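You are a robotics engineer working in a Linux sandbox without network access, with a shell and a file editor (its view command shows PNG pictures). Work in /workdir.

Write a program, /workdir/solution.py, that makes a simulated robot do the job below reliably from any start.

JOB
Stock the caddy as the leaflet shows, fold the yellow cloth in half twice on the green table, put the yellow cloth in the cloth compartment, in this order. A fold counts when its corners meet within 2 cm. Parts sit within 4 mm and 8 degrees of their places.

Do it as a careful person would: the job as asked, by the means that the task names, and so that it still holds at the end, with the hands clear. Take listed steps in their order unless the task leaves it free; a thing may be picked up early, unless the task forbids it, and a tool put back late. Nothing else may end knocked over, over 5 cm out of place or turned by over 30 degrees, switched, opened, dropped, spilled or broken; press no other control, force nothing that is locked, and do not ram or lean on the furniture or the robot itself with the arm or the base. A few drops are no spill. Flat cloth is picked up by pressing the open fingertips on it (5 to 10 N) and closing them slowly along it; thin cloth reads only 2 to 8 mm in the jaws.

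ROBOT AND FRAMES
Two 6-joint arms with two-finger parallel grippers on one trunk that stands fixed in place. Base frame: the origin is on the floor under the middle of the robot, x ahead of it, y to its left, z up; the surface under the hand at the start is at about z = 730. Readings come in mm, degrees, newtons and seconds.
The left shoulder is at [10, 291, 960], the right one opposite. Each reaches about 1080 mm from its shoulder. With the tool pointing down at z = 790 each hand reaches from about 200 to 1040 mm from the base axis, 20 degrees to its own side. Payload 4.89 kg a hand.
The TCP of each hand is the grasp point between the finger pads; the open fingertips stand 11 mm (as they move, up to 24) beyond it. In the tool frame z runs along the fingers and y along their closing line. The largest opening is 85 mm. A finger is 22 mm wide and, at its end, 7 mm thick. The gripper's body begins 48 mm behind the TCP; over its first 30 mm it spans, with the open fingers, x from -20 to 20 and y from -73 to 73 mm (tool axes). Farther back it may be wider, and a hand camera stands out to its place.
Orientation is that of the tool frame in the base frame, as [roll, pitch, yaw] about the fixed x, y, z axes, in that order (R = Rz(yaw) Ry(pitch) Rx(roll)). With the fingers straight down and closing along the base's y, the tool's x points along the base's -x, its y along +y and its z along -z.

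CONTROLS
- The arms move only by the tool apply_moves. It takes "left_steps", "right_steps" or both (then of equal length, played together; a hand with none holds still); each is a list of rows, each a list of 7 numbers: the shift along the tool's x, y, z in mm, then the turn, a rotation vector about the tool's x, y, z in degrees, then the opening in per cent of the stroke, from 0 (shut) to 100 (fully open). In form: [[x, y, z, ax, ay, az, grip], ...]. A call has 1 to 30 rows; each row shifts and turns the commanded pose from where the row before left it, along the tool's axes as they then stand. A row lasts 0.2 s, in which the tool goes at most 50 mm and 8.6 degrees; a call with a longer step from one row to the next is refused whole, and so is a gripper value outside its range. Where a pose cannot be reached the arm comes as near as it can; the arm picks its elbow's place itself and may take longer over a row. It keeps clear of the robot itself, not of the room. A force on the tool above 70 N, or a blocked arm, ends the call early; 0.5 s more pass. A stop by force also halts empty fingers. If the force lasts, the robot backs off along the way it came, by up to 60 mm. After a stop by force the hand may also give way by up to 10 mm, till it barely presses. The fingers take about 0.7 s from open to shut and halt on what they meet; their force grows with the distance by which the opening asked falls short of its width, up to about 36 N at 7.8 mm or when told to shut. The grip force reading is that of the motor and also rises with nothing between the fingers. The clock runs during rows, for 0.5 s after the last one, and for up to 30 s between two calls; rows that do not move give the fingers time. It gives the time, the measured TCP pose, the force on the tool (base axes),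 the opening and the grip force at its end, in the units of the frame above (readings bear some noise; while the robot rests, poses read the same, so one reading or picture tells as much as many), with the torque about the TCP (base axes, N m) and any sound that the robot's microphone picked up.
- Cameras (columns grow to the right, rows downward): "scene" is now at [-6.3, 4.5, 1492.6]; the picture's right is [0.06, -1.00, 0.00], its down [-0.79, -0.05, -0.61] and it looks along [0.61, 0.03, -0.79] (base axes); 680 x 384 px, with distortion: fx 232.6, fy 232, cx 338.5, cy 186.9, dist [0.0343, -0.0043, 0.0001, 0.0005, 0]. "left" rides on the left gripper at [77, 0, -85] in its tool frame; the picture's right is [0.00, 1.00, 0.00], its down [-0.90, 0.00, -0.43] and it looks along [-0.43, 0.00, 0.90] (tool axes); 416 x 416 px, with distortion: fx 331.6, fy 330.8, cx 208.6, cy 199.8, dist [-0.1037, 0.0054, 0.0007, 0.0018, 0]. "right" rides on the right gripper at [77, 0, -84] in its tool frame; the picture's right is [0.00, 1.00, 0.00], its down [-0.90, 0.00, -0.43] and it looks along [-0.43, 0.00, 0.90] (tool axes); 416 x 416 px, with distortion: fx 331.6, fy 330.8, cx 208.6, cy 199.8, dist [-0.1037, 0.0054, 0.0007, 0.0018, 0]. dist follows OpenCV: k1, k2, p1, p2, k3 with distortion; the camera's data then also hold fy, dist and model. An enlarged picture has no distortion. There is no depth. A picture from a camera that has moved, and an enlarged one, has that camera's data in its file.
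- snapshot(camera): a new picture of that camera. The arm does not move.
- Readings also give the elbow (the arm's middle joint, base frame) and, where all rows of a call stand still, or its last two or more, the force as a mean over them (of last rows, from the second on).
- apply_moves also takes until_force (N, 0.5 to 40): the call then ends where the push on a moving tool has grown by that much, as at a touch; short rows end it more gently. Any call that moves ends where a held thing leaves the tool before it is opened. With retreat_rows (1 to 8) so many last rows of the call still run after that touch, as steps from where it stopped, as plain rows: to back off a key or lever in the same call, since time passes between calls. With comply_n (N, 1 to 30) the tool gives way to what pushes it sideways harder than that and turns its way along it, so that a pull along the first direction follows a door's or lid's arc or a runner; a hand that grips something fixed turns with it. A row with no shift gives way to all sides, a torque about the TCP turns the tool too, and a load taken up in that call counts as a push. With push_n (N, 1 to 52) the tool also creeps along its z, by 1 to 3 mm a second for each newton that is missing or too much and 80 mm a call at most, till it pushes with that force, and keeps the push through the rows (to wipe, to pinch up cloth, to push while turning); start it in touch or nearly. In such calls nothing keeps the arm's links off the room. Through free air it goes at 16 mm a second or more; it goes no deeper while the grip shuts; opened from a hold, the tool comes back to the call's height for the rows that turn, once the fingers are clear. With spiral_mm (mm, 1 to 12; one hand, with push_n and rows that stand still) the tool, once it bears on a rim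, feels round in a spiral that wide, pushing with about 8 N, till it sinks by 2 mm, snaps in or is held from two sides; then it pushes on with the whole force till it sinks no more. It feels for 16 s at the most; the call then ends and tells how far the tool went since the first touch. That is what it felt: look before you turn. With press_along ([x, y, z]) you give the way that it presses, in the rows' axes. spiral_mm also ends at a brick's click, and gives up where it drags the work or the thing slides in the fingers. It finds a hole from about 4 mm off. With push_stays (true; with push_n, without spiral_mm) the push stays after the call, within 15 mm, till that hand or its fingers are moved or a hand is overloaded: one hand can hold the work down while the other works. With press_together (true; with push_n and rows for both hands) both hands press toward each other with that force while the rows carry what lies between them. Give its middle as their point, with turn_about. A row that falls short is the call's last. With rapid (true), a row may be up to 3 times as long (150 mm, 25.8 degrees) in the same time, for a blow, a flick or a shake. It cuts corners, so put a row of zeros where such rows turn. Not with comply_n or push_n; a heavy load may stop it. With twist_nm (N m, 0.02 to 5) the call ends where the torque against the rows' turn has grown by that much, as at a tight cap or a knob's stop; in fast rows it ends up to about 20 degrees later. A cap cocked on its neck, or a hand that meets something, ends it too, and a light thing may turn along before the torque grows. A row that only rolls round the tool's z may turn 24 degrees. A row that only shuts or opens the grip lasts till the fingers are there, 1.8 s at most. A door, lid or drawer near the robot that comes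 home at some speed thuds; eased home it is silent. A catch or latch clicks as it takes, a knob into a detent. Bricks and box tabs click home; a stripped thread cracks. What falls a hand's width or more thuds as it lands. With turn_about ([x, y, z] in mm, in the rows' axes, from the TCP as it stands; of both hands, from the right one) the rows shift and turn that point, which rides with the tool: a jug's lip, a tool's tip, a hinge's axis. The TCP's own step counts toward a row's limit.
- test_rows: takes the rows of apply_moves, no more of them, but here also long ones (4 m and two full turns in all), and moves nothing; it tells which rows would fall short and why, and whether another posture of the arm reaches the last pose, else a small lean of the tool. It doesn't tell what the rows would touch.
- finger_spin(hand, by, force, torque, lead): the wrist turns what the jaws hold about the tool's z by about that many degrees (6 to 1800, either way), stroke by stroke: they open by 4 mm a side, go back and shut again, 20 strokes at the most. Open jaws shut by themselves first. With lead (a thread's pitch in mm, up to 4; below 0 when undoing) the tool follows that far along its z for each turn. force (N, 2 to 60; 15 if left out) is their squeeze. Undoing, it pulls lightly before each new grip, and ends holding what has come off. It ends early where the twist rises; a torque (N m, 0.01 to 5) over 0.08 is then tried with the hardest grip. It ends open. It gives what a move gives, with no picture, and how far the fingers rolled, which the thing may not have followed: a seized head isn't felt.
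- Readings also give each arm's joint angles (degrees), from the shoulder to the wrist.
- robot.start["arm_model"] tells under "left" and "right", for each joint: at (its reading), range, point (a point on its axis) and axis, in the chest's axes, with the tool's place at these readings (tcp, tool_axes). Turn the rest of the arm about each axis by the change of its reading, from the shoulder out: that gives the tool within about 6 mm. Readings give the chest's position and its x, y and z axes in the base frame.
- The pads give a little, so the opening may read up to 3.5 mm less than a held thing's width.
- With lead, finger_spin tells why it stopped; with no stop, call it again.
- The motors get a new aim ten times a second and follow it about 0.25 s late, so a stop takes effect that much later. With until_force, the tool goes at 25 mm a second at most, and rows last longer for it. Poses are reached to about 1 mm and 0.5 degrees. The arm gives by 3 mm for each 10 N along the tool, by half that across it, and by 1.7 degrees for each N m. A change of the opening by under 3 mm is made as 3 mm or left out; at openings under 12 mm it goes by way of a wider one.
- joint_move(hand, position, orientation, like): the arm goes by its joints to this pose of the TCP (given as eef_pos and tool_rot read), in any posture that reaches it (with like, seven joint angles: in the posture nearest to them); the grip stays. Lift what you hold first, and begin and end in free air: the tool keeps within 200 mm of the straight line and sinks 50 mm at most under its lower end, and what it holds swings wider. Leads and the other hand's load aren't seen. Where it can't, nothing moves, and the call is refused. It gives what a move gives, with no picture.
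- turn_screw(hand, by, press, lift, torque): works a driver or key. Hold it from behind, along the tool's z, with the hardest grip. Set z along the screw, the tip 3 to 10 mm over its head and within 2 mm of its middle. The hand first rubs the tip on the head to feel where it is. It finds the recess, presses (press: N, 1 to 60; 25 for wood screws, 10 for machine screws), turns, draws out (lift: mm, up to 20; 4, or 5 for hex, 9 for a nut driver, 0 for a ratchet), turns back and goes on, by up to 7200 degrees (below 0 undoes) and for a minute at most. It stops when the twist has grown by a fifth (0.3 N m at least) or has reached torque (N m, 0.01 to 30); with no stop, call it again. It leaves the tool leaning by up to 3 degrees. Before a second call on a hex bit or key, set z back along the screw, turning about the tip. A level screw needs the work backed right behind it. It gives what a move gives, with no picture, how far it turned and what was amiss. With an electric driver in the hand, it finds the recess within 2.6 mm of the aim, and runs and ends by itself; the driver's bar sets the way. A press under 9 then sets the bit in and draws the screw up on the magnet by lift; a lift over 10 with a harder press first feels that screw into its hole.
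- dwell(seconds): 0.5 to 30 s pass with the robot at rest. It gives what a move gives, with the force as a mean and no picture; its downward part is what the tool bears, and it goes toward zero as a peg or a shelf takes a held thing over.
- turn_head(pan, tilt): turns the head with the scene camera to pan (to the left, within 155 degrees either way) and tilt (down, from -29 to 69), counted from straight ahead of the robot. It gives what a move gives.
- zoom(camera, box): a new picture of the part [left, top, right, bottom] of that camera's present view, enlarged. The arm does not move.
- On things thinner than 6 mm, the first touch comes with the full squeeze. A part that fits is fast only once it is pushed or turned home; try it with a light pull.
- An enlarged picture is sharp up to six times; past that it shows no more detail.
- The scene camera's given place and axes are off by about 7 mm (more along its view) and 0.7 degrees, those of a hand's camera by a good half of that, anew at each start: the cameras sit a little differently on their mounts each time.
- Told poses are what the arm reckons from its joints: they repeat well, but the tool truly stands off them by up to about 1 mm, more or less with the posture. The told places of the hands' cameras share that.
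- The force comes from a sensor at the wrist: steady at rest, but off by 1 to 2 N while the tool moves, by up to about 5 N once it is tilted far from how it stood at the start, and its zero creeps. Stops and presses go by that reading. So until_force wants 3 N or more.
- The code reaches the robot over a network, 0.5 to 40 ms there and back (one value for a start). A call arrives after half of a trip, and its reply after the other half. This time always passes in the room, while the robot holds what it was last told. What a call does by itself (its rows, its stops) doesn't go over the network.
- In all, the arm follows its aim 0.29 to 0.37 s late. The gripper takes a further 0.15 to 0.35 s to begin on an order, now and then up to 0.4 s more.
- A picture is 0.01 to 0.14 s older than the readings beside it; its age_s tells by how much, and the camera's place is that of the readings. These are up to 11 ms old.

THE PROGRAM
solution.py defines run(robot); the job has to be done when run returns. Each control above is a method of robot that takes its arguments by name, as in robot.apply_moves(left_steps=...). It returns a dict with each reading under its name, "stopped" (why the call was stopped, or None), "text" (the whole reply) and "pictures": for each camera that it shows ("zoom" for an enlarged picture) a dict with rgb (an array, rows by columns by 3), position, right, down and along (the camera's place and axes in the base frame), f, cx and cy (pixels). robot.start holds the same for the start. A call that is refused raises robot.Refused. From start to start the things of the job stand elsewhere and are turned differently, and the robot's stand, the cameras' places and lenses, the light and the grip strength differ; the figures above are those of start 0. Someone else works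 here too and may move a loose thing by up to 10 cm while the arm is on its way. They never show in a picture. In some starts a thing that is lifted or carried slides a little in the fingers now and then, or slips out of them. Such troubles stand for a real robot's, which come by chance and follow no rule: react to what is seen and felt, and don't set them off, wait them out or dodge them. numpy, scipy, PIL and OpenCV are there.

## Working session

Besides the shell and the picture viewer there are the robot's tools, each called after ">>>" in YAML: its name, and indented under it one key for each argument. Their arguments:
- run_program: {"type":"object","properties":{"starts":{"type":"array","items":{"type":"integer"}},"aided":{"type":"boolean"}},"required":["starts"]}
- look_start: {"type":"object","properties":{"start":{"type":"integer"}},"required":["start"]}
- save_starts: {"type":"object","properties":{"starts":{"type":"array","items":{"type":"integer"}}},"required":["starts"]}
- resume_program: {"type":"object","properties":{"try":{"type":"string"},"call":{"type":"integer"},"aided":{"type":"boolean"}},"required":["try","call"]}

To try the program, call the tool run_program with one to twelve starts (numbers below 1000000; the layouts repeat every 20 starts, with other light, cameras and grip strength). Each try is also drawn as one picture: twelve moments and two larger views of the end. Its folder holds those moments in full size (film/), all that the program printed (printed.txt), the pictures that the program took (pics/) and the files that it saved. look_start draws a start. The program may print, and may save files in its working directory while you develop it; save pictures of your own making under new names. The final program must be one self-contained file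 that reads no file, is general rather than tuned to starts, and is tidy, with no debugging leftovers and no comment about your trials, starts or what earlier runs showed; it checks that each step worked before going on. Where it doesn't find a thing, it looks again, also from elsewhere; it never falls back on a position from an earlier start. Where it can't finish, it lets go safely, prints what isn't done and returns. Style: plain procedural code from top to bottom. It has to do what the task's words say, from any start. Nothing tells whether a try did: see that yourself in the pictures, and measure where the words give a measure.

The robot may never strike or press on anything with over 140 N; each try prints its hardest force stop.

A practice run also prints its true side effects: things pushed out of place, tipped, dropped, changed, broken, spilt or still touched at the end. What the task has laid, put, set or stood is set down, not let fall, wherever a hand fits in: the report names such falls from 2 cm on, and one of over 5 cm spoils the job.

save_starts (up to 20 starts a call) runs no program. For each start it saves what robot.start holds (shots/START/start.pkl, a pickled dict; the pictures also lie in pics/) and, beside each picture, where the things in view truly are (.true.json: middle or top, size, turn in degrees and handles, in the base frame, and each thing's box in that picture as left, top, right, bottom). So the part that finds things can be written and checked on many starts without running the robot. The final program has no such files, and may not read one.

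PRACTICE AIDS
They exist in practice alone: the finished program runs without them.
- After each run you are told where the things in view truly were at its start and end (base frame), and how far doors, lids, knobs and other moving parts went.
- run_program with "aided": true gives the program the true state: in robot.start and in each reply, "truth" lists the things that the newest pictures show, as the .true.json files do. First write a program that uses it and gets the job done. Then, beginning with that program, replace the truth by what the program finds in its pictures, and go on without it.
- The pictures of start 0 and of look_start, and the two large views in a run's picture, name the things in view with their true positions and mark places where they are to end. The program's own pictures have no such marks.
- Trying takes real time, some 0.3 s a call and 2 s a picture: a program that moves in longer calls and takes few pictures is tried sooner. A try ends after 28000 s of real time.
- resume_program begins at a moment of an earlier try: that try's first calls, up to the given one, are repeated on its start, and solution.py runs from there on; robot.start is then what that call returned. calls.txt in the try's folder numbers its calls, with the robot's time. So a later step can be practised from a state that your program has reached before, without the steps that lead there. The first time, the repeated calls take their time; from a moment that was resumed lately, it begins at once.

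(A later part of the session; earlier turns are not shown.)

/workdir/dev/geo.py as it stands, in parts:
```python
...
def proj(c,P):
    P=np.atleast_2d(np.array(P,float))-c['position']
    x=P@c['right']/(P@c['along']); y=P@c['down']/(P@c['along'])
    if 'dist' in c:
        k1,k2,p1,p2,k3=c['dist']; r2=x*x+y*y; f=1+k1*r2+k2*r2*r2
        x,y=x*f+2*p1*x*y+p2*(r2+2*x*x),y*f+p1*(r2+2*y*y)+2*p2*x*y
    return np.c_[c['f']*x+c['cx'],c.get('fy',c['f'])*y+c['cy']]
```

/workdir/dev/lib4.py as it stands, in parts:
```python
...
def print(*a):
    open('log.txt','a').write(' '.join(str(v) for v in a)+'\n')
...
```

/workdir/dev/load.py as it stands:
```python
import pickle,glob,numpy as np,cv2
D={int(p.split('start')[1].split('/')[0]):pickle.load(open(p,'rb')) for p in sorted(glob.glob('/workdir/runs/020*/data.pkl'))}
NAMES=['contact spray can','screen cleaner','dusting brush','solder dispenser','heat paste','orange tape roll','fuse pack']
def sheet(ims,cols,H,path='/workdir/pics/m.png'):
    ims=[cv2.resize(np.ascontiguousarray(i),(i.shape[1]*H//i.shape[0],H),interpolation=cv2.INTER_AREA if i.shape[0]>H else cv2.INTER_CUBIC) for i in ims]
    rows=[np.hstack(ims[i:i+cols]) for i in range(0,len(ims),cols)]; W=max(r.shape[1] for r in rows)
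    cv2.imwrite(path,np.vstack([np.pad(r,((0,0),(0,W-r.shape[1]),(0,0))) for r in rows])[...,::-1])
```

View /workdir/pics/m.png

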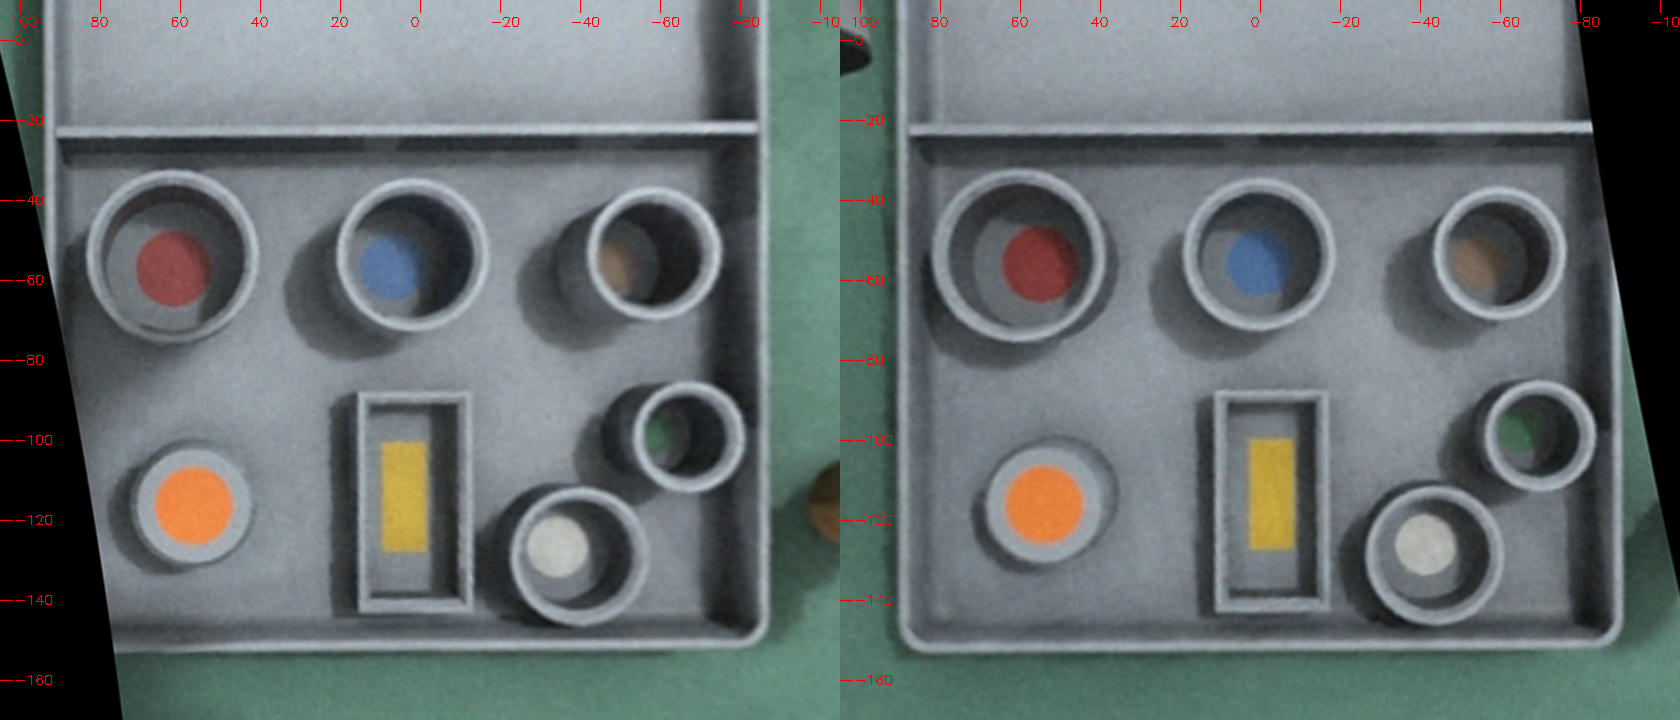

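```bash
cd /workdir/dev; cat > cadfit.py <<'E'
from load import *; from geo import proj
from scipy.spatial.transform import Rotation as Rot
from scipy.optimize import least_squares
from scipy.ndimage import map_coordinates
M0=np.array([-54,61,20,758, -53.5,1,17.7,758, -53,-59,15.5,758, -99,-69,12.7,756, -128.5,-42,16,752, -115.5,-1,26.5,12.7,750, -22,758, 153,91,758.])
def rims(M):
    P=[];N=[]
    for i in range(5):
        x,y,r,z=M[4*i:4*i+4]; a=np.arange(24)*np.pi/12; n=np.c_[np.cos(a),np.sin(a),0*a]; P.append([x,y,z]+r*n); N.append(n)
    def line(c,t,n,k): s=np.linspace(-1,1,k)[:,None]; P.append(np.array(c)+s*np.array(t)); N.append(np.tile(n,(k,1)))
    x,y,a,b,z=M[20:25]
    for s in(1,-1): line([x,y+s*b,z],[22,0,0],[0,1,0],10); line([x+s*a,y,z],[0,8,0],[1,0,0],6)
    line([M[25],0,M[26]],[0,80,0],[1,0,0],20)
    for s in(1,-1): line([0,s*M[28],M[29]],[140,0,0],[0,1,0],28); line([s*M[27],0,M[29]],[0,80,0],[1,0,0],16)
    return np.vstack(P),np.vstack(N).astype(float)
def Rz(a): return Rot.from_euler('z',a,degrees=True).as_matrix()
def remount(c,m):
    A=np.array([c['right'],c['down'],c['along']]); B=Rot.from_rotvec(np.radians(m[3:])).as_matrix()@A
    return dict(c,position=c['position']+m[:3]@A,right=B[0],down=B[1],along=B[2])
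def place(q,P): return P@Rz(q[2]).T+[q[0],q[1],0]
def trace(c,P,N,span):
    L=np.log(cv2.GaussianBlur(c['rgb'].astype(np.float32).mean(2),(0,0),.6)+12)
    s=np.arange(-span-2.5,span+2.6,.25); u=proj(c,(P[:,None]+s[:,None]*N[:,None]).reshape(-1,3))
    v=map_coordinates(L,u.T[::-1],order=1,cval=np.nan).reshape(len(P),-1)
    r=np.nan_to_num(np.minimum(v[:,10:-10]-v[:,:-20],v[:,10:-10]-v[:,20:])*.7+.15*(2*v[:,10:-10]-v[:,:-20]-v[:,20:]),nan=-1)
    i=r.argmax(1); ok=(r.max(1)>.05)&(i>0)&(i<r.shape[1]-1)
    return proj(c,P+s[10:-10][i,None]*N),ok
def resid(c,P,N,u):
    a=proj(c,P); t=proj(c,P+np.cross([0,0,1],N))-a; n=proj(c,P+N)-a
    cr=lambda p,q:p[:,0]*q[:,1]-p[:,1]*q[:,0]
    return cr(u-a,t)/cr(n,t)
def coarse(c,P,N,q):
    best=[]
    L=np.log(c['rgb'].astype(np.float32).mean(2)+12); H=cv2.GaussianBlur(np.minimum(cv2.morphologyEx(cv2.GaussianBlur(L,(0,0),.8),cv2.MORPH_TOPHAT,np.ones((9,9))),.3),(0,0),1)
    for dx in range(-9,10):
        for dy in range(-9,10): best.append((map_coordinates(H,proj(c,P+[dx,dy,0]).T[::-1],order=1).mean(),dx,dy))
    return np.array([*max(best)[1:],0])
if __name__=='__main__':
    M=M0.copy(); K=('cad0','cad1','cad2'); mt={s:np.zeros(6) for s in D}; Q={s:np.array([*D[s][0]['grey caddy']['centre'][:2],0.]) for s in D}; Q0={s:Q[s].copy() for s in D}
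    for it,span in enumerate((3.5,3,2)):
        P,N=rims(M); obs={}
        for s in D:
            for k in K:
                c=remount(D[s][1][k],mt[s]); W=place(Q[s],P); sh=coarse(c,W,N,Q[s]) if it==0 else 0
                obs[s,k]=trace(c,W+sh,N,span)
        def f(x,ss=list(D)):
            P,N=rims(x[:30]); out=[]
            for i,s in enumerate(D):
                m=x[30+9*i:36+9*i]; q=x[36+9*i:39+9*i]
                for k in K:
                    u,ok=obs[s,k]; out.append(resid(remount(D[s][1][k],m),place(q,P[ok]),N[ok]@Rz(q[2]).T,u[ok]))
                out+=[m/np.array([3,3,3,.4,.4,.4])*.5,(q-Q0[s])*[.3,.3,3]]
            return np.concatenate(out)
        x=np.concatenate([M]+[np.r_[mt[s],Q[s]] for s in D]); r=least_squares(f,x,loss='soft_l1',f_scale=.3,max_nfev=12); x=r.x; M=x[:30]
        for i,s in enumerate(D): mt[s]=x[30+9*i:36+9*i]; Q[s]=x[36+9*i:39+9*i]
        print(it,len(r.fun),np.median(abs(r.fun)).round(3),np.percentile(abs(r.fun),90).round(2))
    np.set_printoptions(suppress=True,precision=2); print(M[:20].reshape(5,4),M[20:])
    for s in D: print(s,mt[s],Q[s]-Q0[s],[int(obs[s,k][1].sum()) for k in K])
    pickle.dump((M,mt,Q),open('cadfit.pkl','wb'))
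E
time python3 cadfit.py
```

```text
0 6832 0.356 1.09
1 7539 0.148 0.38
2 7755 0.198 0.34
[[ -54.1    59.92   20.1   757.43]
 [ -54.14    0.24   17.72  757.92]
 [ -54.07  -59.46   15.21  757.73]
 [ -99.95  -70.2    12.54  753.78]
 [-130.75  -44.6    16.5   749.69]] [-116.72   -2.8    27.54   13.76  747.56  -21.53  752.2   153.14   91.24
  751.11]
20 [ 3.44  6.2  -1.03 -0.09  0.01 -0.74] [ 0.43 -0.29 -0.29] [214, 260, 213]
21 [ 0.82 -1.37 -0.65  0.18  0.08 -0.29] [ 0.08 -0.23  0.07] [221, 260, 216]
22 [ 0.31  2.14  2.19 -0.4   0.09  0.05] [0.52 0.92 0.26] [220, 260, 215]
23 [-1.49  2.13 -3.97  0.06  0.12  0.28] [ 0.87 -0.9   0.08] [218, 260, 217]
24 [-1.16  0.07  4.74 -0.06 -0.43 -0.09] [-0.45 -0.19  0.13] [215, 260, 214]
25 [-1.18 -1.26 -4.98 -0.29  0.03 -0.01] [ 1.74 -0.39  0.11] [224, 260, 220]
26 [ 0.35  2.21  0.39 -0.85  0.11 -0.21] [ 0.62 -0.46 -0.01] [216, 260, 217]
28 [ 0.16  2.11 -2.98 -0.28 -0.29  0.22] [-0.12 -0.58 -0.12] [220, 260, 216]
29 [ 0.24 -0.77 -2.58 -0.41  0.31 -0.05] [-0.39 -1.51 -0.05] [222, 260, 219]
37 [-1.65 -0.2  -7.05 -0.5  -0.03 -0.59] [1.01 0.   0.01] [223, 260, 222]
38 [ 2.3  -4.13  0.33  0.5   0.44  0.13] [-0.28  0.07 -0.03] [218, 259, 217]
real	0m30.745s
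user	0m35.359s
sys	0m0.316s
```

```bash
cd /workdir; ls; ls dev; wc -l dev/*.py; cat dev/lib4.py
```

```text
dev
mont.py
pics
runs
seq.py
shots
show.sh
show2.sh
solution.py
start0
arm.py
c1.py
cadfit.pkl
cadfit.py
e1.py
e2.py
e3.py
e4.py
e5.py
e6.py
flat2.py
flat3.py
flat4.py
geo.py
layouts.pkl
lib0.py
lib1.py
lib2.py
lib3.py
lib4.py
load.py
m0.py
m1.py
m2.py
m3.py
m4.py
m5.py
m6.py
m7.py
m8.py
mkset.py
mock.py
mock2.py
p1.py
pairs.pkl
sc.py
sc2.py
sil.pkl
t4.py
t5.py
    13 dev/arm.py
    24 dev/c1.py
    59 dev/cadfit.py
    38 dev/e1.py
    53 dev/e2.py
    14 dev/e3.py
    44 dev/e4.py
    12 dev/e5.py
    54 dev/e6.py
    57 dev/flat2.py
    79 dev/flat3.py
   158 dev/flat4.py
     8 dev/geo.py
    63 dev/lib0.py
   129 dev/lib1.py
   166 dev/lib2.py
   177 dev/lib3.py
   208 dev/lib4.py
     7 dev/load.py
    33 dev/m0.py
    34 dev/m1.py
    26 dev/m2.py
    38 dev/m3.py
    81 dev/m4.py
    22 dev/m5.py
    53 dev/m6.py
    49 dev/m7.py
    25 dev/m8.py
    13 dev/mkset.py
    25 dev/mock.py
    10 dev/mock2.py
    20 dev/p1.py
    36 dev/sc.py
    26 dev/sc2.py
    10 dev/t4.py
    13 dev/t5.py
  1877 total
import numpy as np, cv2, time, pickle
from scipy.spatial.transform import Rotation as Rot
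S={}
def print(*a):
    open('log.txt','a').write(' '.join(str(v) for v in a)+'\n')
HANDS=('left','right')
def unit(v):
    v=np.array(v,float); return v/np.linalg.norm(v)
def heading(v): return float(np.degrees(np.arctan2(v[1],v[0])))
def way(a): return np.array([np.cos(np.radians(a)),np.sin(np.radians(a))])
def wrap(a,per=360): return (a+per/2)%per-per/2
def begin(robot):
    S['robot']=robot; S['r']=robot.start; S['t0']=time.time()
    S['grip']={h:min(100,robot.start[h+'_width']/85*100) if robot.start[h+'_width']>12 else 0 for h in HANDS}
    S['cmd']={h:pose(h) for h in HANDS}
def call(name,**kw):
    r=getattr(S['robot'],name)(**kw)
    if 'left_eef_pos' in r: S['r']=r
    return r
def pose(h):
    r=S['r']; return np.array(r[h+'_eef_pos'],float),Rot.from_euler('xyz',r[h+'_tool_rot'],degrees=True).as_matrix()
def down(yaw=0,lean=0,side=0):
    return Rot.from_euler('z',yaw,degrees=True).as_matrix()@np.diag([-1.,1,-1])@Rot.from_euler('yx',[-lean,side],degrees=True).as_matrix()
def tip(d,a):
    "rotation that leans the fingers' direction toward horizontal d by a"
    d=unit(d); return Rot.from_rotvec(np.radians(a)*np.array([d[1],-d[0],0])).as_matrix()
def reach(h,p,R):
    s=1 if h=='left' else -1
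    W=np.array(p)-242*R[:,2]-[60,420*s,960]
    phi=np.arctan2(W[1],W[0])+s*np.arcsin(min(1,134/np.hypot(W[0],W[1])))
    n=np.array([-np.sin(phi),np.cos(phi),0]); a=unit(np.cross(R[:,2],n))
    v=W-100*a; v-=n*(v@n)
    q7=s*np.degrees(np.arctan2(-R[:,0]@np.cross(a,R[:,2]),-R[:,0]@a))
    return np.linalg.norm(v),q7
def move(left=None,right=None,step=45,turn=8,wait=0,**kw):
    ways={h:w for h,w in(('left',left),('right',right)) if w is not None}
    cur={h:S['cmd'][h] for h in ways}; rows={h:[] for h in ways}
    for k in range(len(next(iter(ways.values())))):
        n=1; seg={}
        for h,w in ways.items():
            p,R,g=(list(w[k])+[None,None])[:3]
            p0,R0=cur[h]; p=p0 if p is None else np.array(p,float); R=R0 if R is None else R
            rv=Rot.from_matrix(R0.T@R).as_rotvec()
            n=max(n,int(np.ceil(np.linalg.norm(p-p0)/step)),int(np.ceil(np.degrees(np.linalg.norm(rv))/turn)))
            seg[h]=(p0,R0,p,rv,g); cur[h]=(p,R)
            d,q=reach(h,p,R)
            if d>812 or abs(q)>170: print('REACH',h,p.round(),round(d),round(q))
        for h,(p0,R0,p,rv,g) in seg.items():
            g0=S['grip'][h]; g=g0 if g is None else g
            for i in range(n):
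                Ri=R0@Rot.from_rotvec(rv*i/n).as_matrix()
                rows[h].append([*map(float,Ri.T@(p-p0)/n),*map(float,np.degrees(rv)/n),float(g)])
            S['grip'][h]=g
    for h in rows: rows[h]+=[[0,0,0,0,0,0,float(S['grip'][h])]]*wait
    N=len(next(iter(rows.values())))
    for i in range(0,N,30):
        r=call('apply_moves',**{h+'_steps':v[i:i+30] for h,v in rows.items()},**kw)
        if r['stopped']: print('STOP',r['stopped'][:110]); break
    for h in ways:
        p,R=pose(h); e=np.linalg.norm(p-cur[h][0])
        if e>6 and not r['stopped'] and not kw: print('OFF',h,round(e,1),[l for l in r['text'].split('\n') if not l.startswith(('left','right','chest','head','time'))])
        S['cmd'][h]=pose(h) if r['stopped'] or 'push_n' in kw or e>6 else cur[h]
    return r
def go(h,p=None,R=None,g=None,**kw): return move(**{h:[(p,R,g)]},**kw)
def grip(hs,gs,**kw):
    hs=[hs] if isinstance(hs,str) else hs
    for h in hs: S['grip'][h]=gs[-1]
    r=call('apply_moves',**{h+'_steps':[[0,0,0,0,0,0,float(g)] for g in gs] for h in hs},**kw)
    if r['stopped']: print('STOP grip',r['stopped'][:110])
    if kw or r['stopped']:
        for h in hs: S['cmd'][h]=pose(h)
    return r
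def st(h,tag=''):
    r=S['r']; print(tag,'t',r['time'],'real',round(time.time()-S['t0']),h,r[h+'_eef_pos'],r[h+'_tool_rot'],'F',r[h+'_ft_force'],'w',r[h+'_width'],'gf',r[h+'_grasp_force'])
def proj(c,P):
    P=np.atleast_2d(np.array(P,float))-c['position']
    x=P@c['right']/(P@c['along']); y=P@c['down']/(P@c['along'])
    if 'dist' in c:
        k1,k2,p1,p2,k3=c['dist']; r2=x*x+y*y; f=1+k1*r2+k2*r2*r2
        x,y=x*f+2*p1*x*y+p2*(r2+2*x*x),y*f+p1*(r2+2*y*y)+2*p2*x*y
    return np.c_[c['f']*x+c['cx'],c.get('fy',c['f'])*y+c['cy']]
def zoom_at(P,size):
    c=S.get('scene') or S['robot'].start['pictures'].get('scene')
    if c is None: c=S['scene']=call('snapshot',camera='scene')['pictures']['scene']
    u=proj(c,P)[0]; hh=size/2*c['f']/((np.array(P)-c['position'])@c['along']); w=hh*680/384
    b=[max(0,u[0]-w),max(0,u[1]-hh),min(680,u[0]+w),min(384,u[1]+hh)]
    return call('zoom',camera='scene',box=[int(v) for v in b])
def truth(r,name):
    for t in r.get('truth') or []:
        if t['name']==name: S[name]=t; return t
def cloth(r,tag=''):
    t=truth(r,'yellow cloth')
    if t: print(tag,'cloth',t['centre'],t['own_corners'],t.get('lies_open'),{k:v for k,v in t.items() if k not in('name','centre','own_corners','lies_open','corners')})
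    return t
def rectify(c,o,n,z=732,res=1.):
    X,Y=np.meshgrid(o[0]+np.arange(n)*res,o[1]+np.arange(n)*res)
    u=proj(c,np.c_[X.ravel(),Y.ravel(),np.full(X.size,z)]).reshape(n,n,2).astype(np.float32)
    return cv2.remap(c['rgb'],u[...,0],u[...,1],cv2.INTER_LINEAR)

def yellow(rgb):
    r,g,b=cv2.GaussianBlur(rgb,(0,0),0.8).astype(float).transpose(2,0,1)
    return ((r>g*0.9)&(r-b>0.36*r)&(g>0.6*r)&(r>40)).astype(np.uint8)
def outline(c,mid):
    o=np.array(mid[:2])-300; im=rectify(c,o,600); m=yellow(im)
    cs,_=cv2.findContours(m,cv2.RETR_EXTERNAL,cv2.CHAIN_APPROX_NONE)
    k=max(cs,key=cv2.contourArea)
    return (k[:,0]+o).astype(float),im,o
def look(mid,tag):
    p=np.array([min(mid[0]+30,720),mid[1],1130.])
    ways={'left':[leaned('left',tips('left')[:2],300,upright(S['cmd']['left'][1])),(*leaned('left',p[:2],376,down(0,-12)),100)]}
    if S['cmd']['right'][0][1]>-350:
        move(right=[(S['cmd']['right'][0]+[-60,-60,max(0,1000-S['cmd']['right'][0][2])],),([480,-400,1030],down())],left=[(S['cmd']['left'][0]+[0,0,max(0,1000-S['cmd']['left'][0][2])],),(None,)])
    move(**ways,wait=1)
    r=call('snapshot',camera='left'); t=cloth(r,tag)
    k,im,o=outline(r['pictures']['left'],mid)
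    im=np.ascontiguousarray(im.transpose(1,0,2)[::-1,::-1,::-1])
    px=lambda q:(int(599-(q[1]-o[1])),int(599-(q[0]-o[0])))
    for q,_ in vertices(k): cv2.circle(im,px(q),3,(0,0,255),1)
    for i,q in enumerate(t['own_corners']): cv2.putText(im,str(i),(px(q)[0]-4,px(q)[1]+4),0,0.45,(255,0,0),1)
    S['n']=S.get('n',0)+1
    cv2.imwrite(f"top{S['n']:02d}_{tag}.png",im[70:530,40:560])
    print('area',round(area(k),3))
    return k,t
def area(k): return cv2.contourArea(k.astype(np.float32))/275**2
def inward(k,q,r=45):
    m=np.zeros((2*r+1,2*r+1),np.uint8); cv2.fillPoly(m,[np.round(k-q+r).astype(np.int32)],1)
    y,x=np.nonzero(m); v=np.c_[x,y]-r; v=v[np.hypot(*v.T)<r]
    if not len(v): return np.array([1.,0]),0
    return unit(v.mean(0)+1e-6),len(v)/(np.pi*r*r)*360
def vertices(k):
    "[(point, bluntness)]"
    P=cv2.approxPolyDP(k.astype(np.float32)[:,None],4,True)[:,0].astype(float); out=[]
    for q in sorted(P,key=lambda q:inward(k,q,40)[1]):
        d,a=inward(k,q,40)
        if a<155 and all(np.linalg.norm(q-o[0])>22 for o in out):
            near=k[np.linalg.norm(k-q,axis=1)<14]; q=near[np.argmin(near@d)]
            out.append((q,(max(0,inward(k,q,16)[1]-100)+max(0,inward(k,q,40)[1]-98))/20))
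    return out
def ext(w): return 11+np.sqrt(57.15**2-(w/2-4.9)**2)-43.9
def tcp(q,R,w,h=0):
    low=R[:,2]*ext(w)+R[:,0]*-11*np.sign(R[2,0])*(abs(R[2,0])>.05)
    return np.array([*q,731+h])-low
def Rz(a): return Rot.from_euler('z',a,degrees=True).as_matrix()
def norm(v): return float(np.linalg.norm(v))
SH={'left':np.array([60,420.]),'right':np.array([60,-420.])}
def leaned(h,q,z,R):
    for a in range(0,46,3):
        Ra=tip(np.array(q)-SH[h],a)@R; p=np.array([*q,730+z])-24*Ra[:,2]
        if reach(h,p,Ra)[0]<798: break
    return p,Ra
def tips(h):
    p,R=S['cmd'][h]; return p+24*R[:,2]
def clearance(p,R,w):
    B=np.array([[77,0,-95,34],[0,w/2+18,-50,22],[0,-w/2-18,-50,22],[0,0,-110,45],[0,0,-170,45],[0,0,-242,60],[0,w/2+4,10,11],[0,-w/2-4,10,11]])
    P=p+B[:,:3]@R.T; best=1e9
    for c,half,A in S['boxes']:
        d=abs((P-c)@A)-half; best=min(best,(np.linalg.norm(np.maximum(d,0),axis=1)+np.minimum(d.max(1),0)-B[:,3]).min())
    return min(best,(P[:4,2]-B[:4,3]).min()-730)
def pinch_pose(h,q,d,turn=0,to=None,w=44,slack=45):
    "(cost,R)"
    best=(99,None)
    for off in [o for o in(0,15,-15,30,-30,45,-45) if abs(o)<=slack]:
        for flip in(0,180):
            for lean in(0,12,-12,22,-22,32,-32):
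                yaw=wrap(heading(d)+off+flip); c=abs(off)/30+abs(lean)/25+abs(yaw)/400
                if c>=best[0]: continue
                R=down(yaw,lean); p=tcp(q,R,w); dist,q7=reach(h,p,R)
                if dist>800 or reach(h,p+[0,0,50],R)[0]>806 or abs(q7)>155 or clearance(p,R,w)<6: continue
                if to is not None:
                    q2=reach(h,*leaned(h,to,100,down(yaw+turn)))[1]
                    if abs(q2)>155 or abs(q2-q7)>160: continue
                best=(c,R)
    return best
def upright(R): return down(heading(R[:2,1])-90)
def pinch(g,w=44,f=6,tag='',pull=None):
    "g: hand -> (xy, R)"
    if any(norm(tips(h)[:2]-q)>40 for h,(q,R) in g.items()):
        move(**{h:[(*leaned(h,q,max(120,tips(h)[2]-880),R),w/.85),(tcp(q,R,w,50),R),(tcp(q,R,w,12),)] for h,(q,R) in g.items()},wait=1)
    else: move(**{h:[(tcp(q,R,w,12),R,w/.85)] for h,(q,R) in g.items()},wait=3)
    F0={h:S['r'][h+'_ft_force'][2] for h in g}
    move(**{h:[(tcp(q,R,w,-1),)] for h,(q,R) in g.items()},step=7,wait=1)
    for i in range(3):
        F={h:S['r'][h+'_ft_force'][2]-F0[h] for h in g}
        if all(abs(v-f)<2.5 for v in F.values()): break
        move(**{h:[(S['cmd'][h][0]+[0,0,np.clip((F[h]-f)/3.3,-4,8)],)] for h in g},wait=1)
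    t=S['r']['time']
    move(**{h:[(S['cmd'][h][0]+np.array([*(pull[h] if pull else (0,0)),0.8]),None,0),(None,)] for h in g})
    F2={h:S['r'][h+'_ft_force'][2]-F0[h] for h in g}; g1={h:S['r'][h+'_grasp_force'] for h in g}; t=S['r']['time']-t
    move(**{h:[(S['cmd'][h][0]+[0,0,12],)] for h in g})
    r=S['r']
    for h in g:
        print('PINCH',tag,h[0],'w0',w,'F',round(F[h]),round(F2[h]),'w',r[h+'_width'],'gf',round(g1[h]),round(r[h+'_grasp_force']),'dt',round(t,1))
        if 0.9<r[h+'_width']<5 and r[h+'_grasp_force']<18:
            r=grip(h,[3,0,0]); print('PINCH   reshut',r[h+'_width'],r[h+'_grasp_force'])
    return {h:r[h+'_width']>0.9 for h in g}
def grab(spec,tag,w=44,pull=None):
    "spec: hand -> (point, inward dir, R)"
    todo=dict(spec); got={}
    for n in range(3):
        g={h:(q+d*3*n,R) for h,(q,d,R) in todo.items()}
        ok=pinch(g,w+5*n,tag=f'{tag}{n}',pull=pull if n==0 else None)
        for h in g:
            if ok[h]: got[h]=g[h]; del todo[h]
        if not todo: break
    return got
def letgo(hs,w=40):
    move(**{h:[(None,None,w/.85)] for h in hs},wait=1)
    move(**{h:[leaned(h,tips(h)[:2],max(120,tips(h)[2]-730),upright(S['cmd'][h][1]))] for h in hs})
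```

```bash
cd /workdir; cat dev/cadfit.py dev/load.py dev/geo.py dev/c1.py
```

```text
from load import *; from geo import proj
from scipy.spatial.transform import Rotation as Rot
from scipy.optimize import least_squares
from scipy.ndimage import map_coordinates
M0=np.array([-54,61,20,758, -53.5,1,17.7,758, -53,-59,15.5,758, -99,-69,12.7,756, -128.5,-42,16,752, -115.5,-1,26.5,12.7,750, -22,758, 153,91,758.])
def rims(M):
    P=[];N=[]
    for i in range(5):
        x,y,r,z=M[4*i:4*i+4]; a=np.arange(24)*np.pi/12; n=np.c_[np.cos(a),np.sin(a),0*a]; P.append([x,y,z]+r*n); N.append(n)
    def line(c,t,n,k): s=np.linspace(-1,1,k)[:,None]; P.append(np.array(c)+s*np.array(t)); N.append(np.tile(n,(k,1)))
    x,y,a,b,z=M[20:25]
    for s in(1,-1): line([x,y+s*b,z],[22,0,0],[0,1,0],10); line([x+s*a,y,z],[0,8,0],[1,0,0],6)
    line([M[25],0,M[26]],[0,80,0],[1,0,0],20)
    for s in(1,-1): line([0,s*M[28],M[29]],[140,0,0],[0,1,0],28); line([s*M[27],0,M[29]],[0,80,0],[1,0,0],16)
    return np.vstack(P),np.vstack(N).astype(float)
def Rz(a): return Rot.from_euler('z',a,degrees=True).as_matrix()
def remount(c,m):
    A=np.array([c['right'],c['down'],c['along']]); B=Rot.from_rotvec(np.radians(m[3:])).as_matrix()@A
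    return dict(c,position=c['position']+m[:3]@A,right=B[0],down=B[1],along=B[2])
def place(q,P): return P@Rz(q[2]).T+[q[0],q[1],0]
def trace(c,P,N,span):
    L=np.log(cv2.GaussianBlur(c['rgb'].astype(np.float32).mean(2),(0,0),.6)+12)
    s=np.arange(-span-2.5,span+2.6,.25); u=proj(c,(P[:,None]+s[:,None]*N[:,None]).reshape(-1,3))
    v=map_coordinates(L,u.T[::-1],order=1,cval=np.nan).reshape(len(P),-1)
    r=np.nan_to_num(np.minimum(v[:,10:-10]-v[:,:-20],v[:,10:-10]-v[:,20:])*.7+.15*(2*v[:,10:-10]-v[:,:-20]-v[:,20:]),nan=-1)
    i=r.argmax(1); ok=(r.max(1)>.05)&(i>0)&(i<r.shape[1]-1)
    return proj(c,P+s[10:-10][i,None]*N),ok
def resid(c,P,N,u):
    a=proj(c,P); t=proj(c,P+np.cross([0,0,1],N))-a; n=proj(c,P+N)-a
    cr=lambda p,q:p[:,0]*q[:,1]-p[:,1]*q[:,0]
    return cr(u-a,t)/cr(n,t)
def coarse(c,P,N,q):
    best=[]
    L=np.log(c['rgb'].astype(np.float32).mean(2)+12); H=cv2.GaussianBlur(np.minimum(cv2.morphologyEx(cv2.GaussianBlur(L,(0,0),.8),cv2.MORPH_TOPHAT,np.ones((9,9))),.3),(0,0),1)
    for dx in range(-9,10):
        for dy in range(-9,10): best.append((map_coordinates(H,proj(c,P+[dx,dy,0]).T[::-1],order=1).mean(),dx,dy))
    return np.array([*max(best)[1:],0])
if __name__=='__main__':
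    M=M0.copy(); K=('cad0','cad1','cad2'); mt={s:np.zeros(6) for s in D}; Q={s:np.array([*D[s][0]['grey caddy']['centre'][:2],0.]) for s in D}; Q0={s:Q[s].copy() for s in D}
    for it,span in enumerate((3.5,3,2)):
        P,N=rims(M); obs={}
        for s in D:
            for k in K:
                c=remount(D[s][1][k],mt[s]); W=place(Q[s],P); sh=coarse(c,W,N,Q[s]) if it==0 else 0
                obs[s,k]=trace(c,W+sh,N,span)
        def f(x,ss=list(D)):
            P,N=rims(x[:30]); out=[]
            for i,s in enumerate(D):
                m=x[30+9*i:36+9*i]; q=x[36+9*i:39+9*i]
                for k in K:
                    u,ok=obs[s,k]; out.append(resid(remount(D[s][1][k],m),place(q,P[ok]),N[ok]@Rz(q[2]).T,u[ok]))
                out+=[m/np.array([3,3,3,.4,.4,.4])*.5,(q-Q0[s])*[.3,.3,3]]
            return np.concatenate(out)
        x=np.concatenate([M]+[np.r_[mt[s],Q[s]] for s in D]); r=least_squares(f,x,loss='soft_l1',f_scale=.3,max_nfev=12); x=r.x; M=x[:30]
        for i,s in enumerate(D): mt[s]=x[30+9*i:36+9*i]; Q[s]=x[36+9*i:39+9*i]
        print(it,len(r.fun),np.median(abs(r.fun)).round(3),np.percentile(abs(r.fun),90).round(2))
    np.set_printoptions(suppress=True,precision=2); print(M[:20].reshape(5,4),M[20:])
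    for s in D: print(s,mt[s],Q[s]-Q0[s],[int(obs[s,k][1].sum()) for k in K])
    pickle.dump((M,mt,Q),open('cadfit.pkl','wb'))
import pickle,glob,numpy as np,cv2
D={int(p.split('start')[1].split('/')[0]):pickle.load(open(p,'rb')) for p in sorted(glob.glob('/workdir/runs/020*/data.pkl'))}
NAMES=['contact spray can','screen cleaner','dusting brush','solder dispenser','heat paste','orange tape roll','fuse pack']
def sheet(ims,cols,H,path='/workdir/pics/m.png'):
    ims=[cv2.resize(np.ascontiguousarray(i),(i.shape[1]*H//i.shape[0],H),interpolation=cv2.INTER_AREA if i.shape[0]>H else cv2.INTER_CUBIC) for i in ims]
    rows=[np.hstack(ims[i:i+cols]) for i in range(0,len(ims),cols)]; W=max(r.shape[1] for r in rows)
    cv2.imwrite(path,np.vstack([np.pad(r,((0,0),(0,W-r.shape[1]),(0,0))) for r in rows])[...,::-1])
import numpy as np
def proj(c,P):
    P=np.atleast_2d(np.array(P,float))-c['position']
    x=P@c['right']/(P@c['along']); y=P@c['down']/(P@c['along'])
    if 'dist' in c:
        k1,k2,p1,p2,k3=c['dist']; r2=x*x+y*y; f=1+k1*r2+k2*r2*r2
        x,y=x*f+2*p1*x*y+p2*(r2+2*x*x),y*f+p1*(r2+2*y*y)+2*p2*x*y
    return np.c_[c['f']*x+c['cx'],c.get('fy',c['f'])*y+c['cy']]
import json
CAM=np.array([77,0,-85.])
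def view(h,P,R,dist,row=150):
    a=np.radians(25.5)+np.arctan((row-200)/331); d=R@[-np.sin(a),0,np.cos(a)]
    return np.array(P)-d*dist-R@CAM,R
def keep(r,key,tag):
    for t in r.get('truth') or []: S.setdefault('T',{})[t['name']]=t
    S.setdefault('P',{})[tag]=r['pictures'][key]
def run(robot):
    begin(robot); keep(robot.start,'scene','start'); T=S['T']; c=np.array(T['grey caddy']['centre'][:2])
    move(left=[([430,480,1050],down())],right=[([400,-640,1050],down())],wait=1)
    keep(call('snapshot',camera='scene'),'scene','scene'); S['scene']=S['P']['scene']
    keep(zoom_at([c[0]+60,c[1]-170,740],520),'zoom','zparts')
    keep(zoom_at([c[0]+290,c[1],860],330),'zoom','zleaf')
    go('right',*view('right',[c[0]+30,c[1]-240,730],down(0,-12),480,160),wait=1); keep(call('snapshot',camera='right'),'right','high')
    for i,(yaw,lean,dist) in enumerate(((-80,0,230),(0,0,260),(100,-15,230))):
        go('right',*view('right',[c[0]-80,c[1],755],down(yaw,lean),dist,140),wait=2); keep(call('snapshot',camera='right'),'right',f'cad{i}')
    go('right',S['cmd']['right'][0],down(0))
    for n in ['contact spray can','screen cleaner','dusting brush','solder dispenser','heat paste','orange tape roll','fuse pack']:
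        if n not in T: continue
        q=T[n]['centre'][:2]; top=T[n]['foot_top_z'][1]
        p,R=leaned('right',q,135,down(np.random.RandomState(int(q[0])).uniform(-40,40)))
        go('right',p,R,wait=2); keep(call('snapshot',camera='right'),'right',n)
    pickle.dump((S['T'],S['P']),open('data.pkl','wb'))
```

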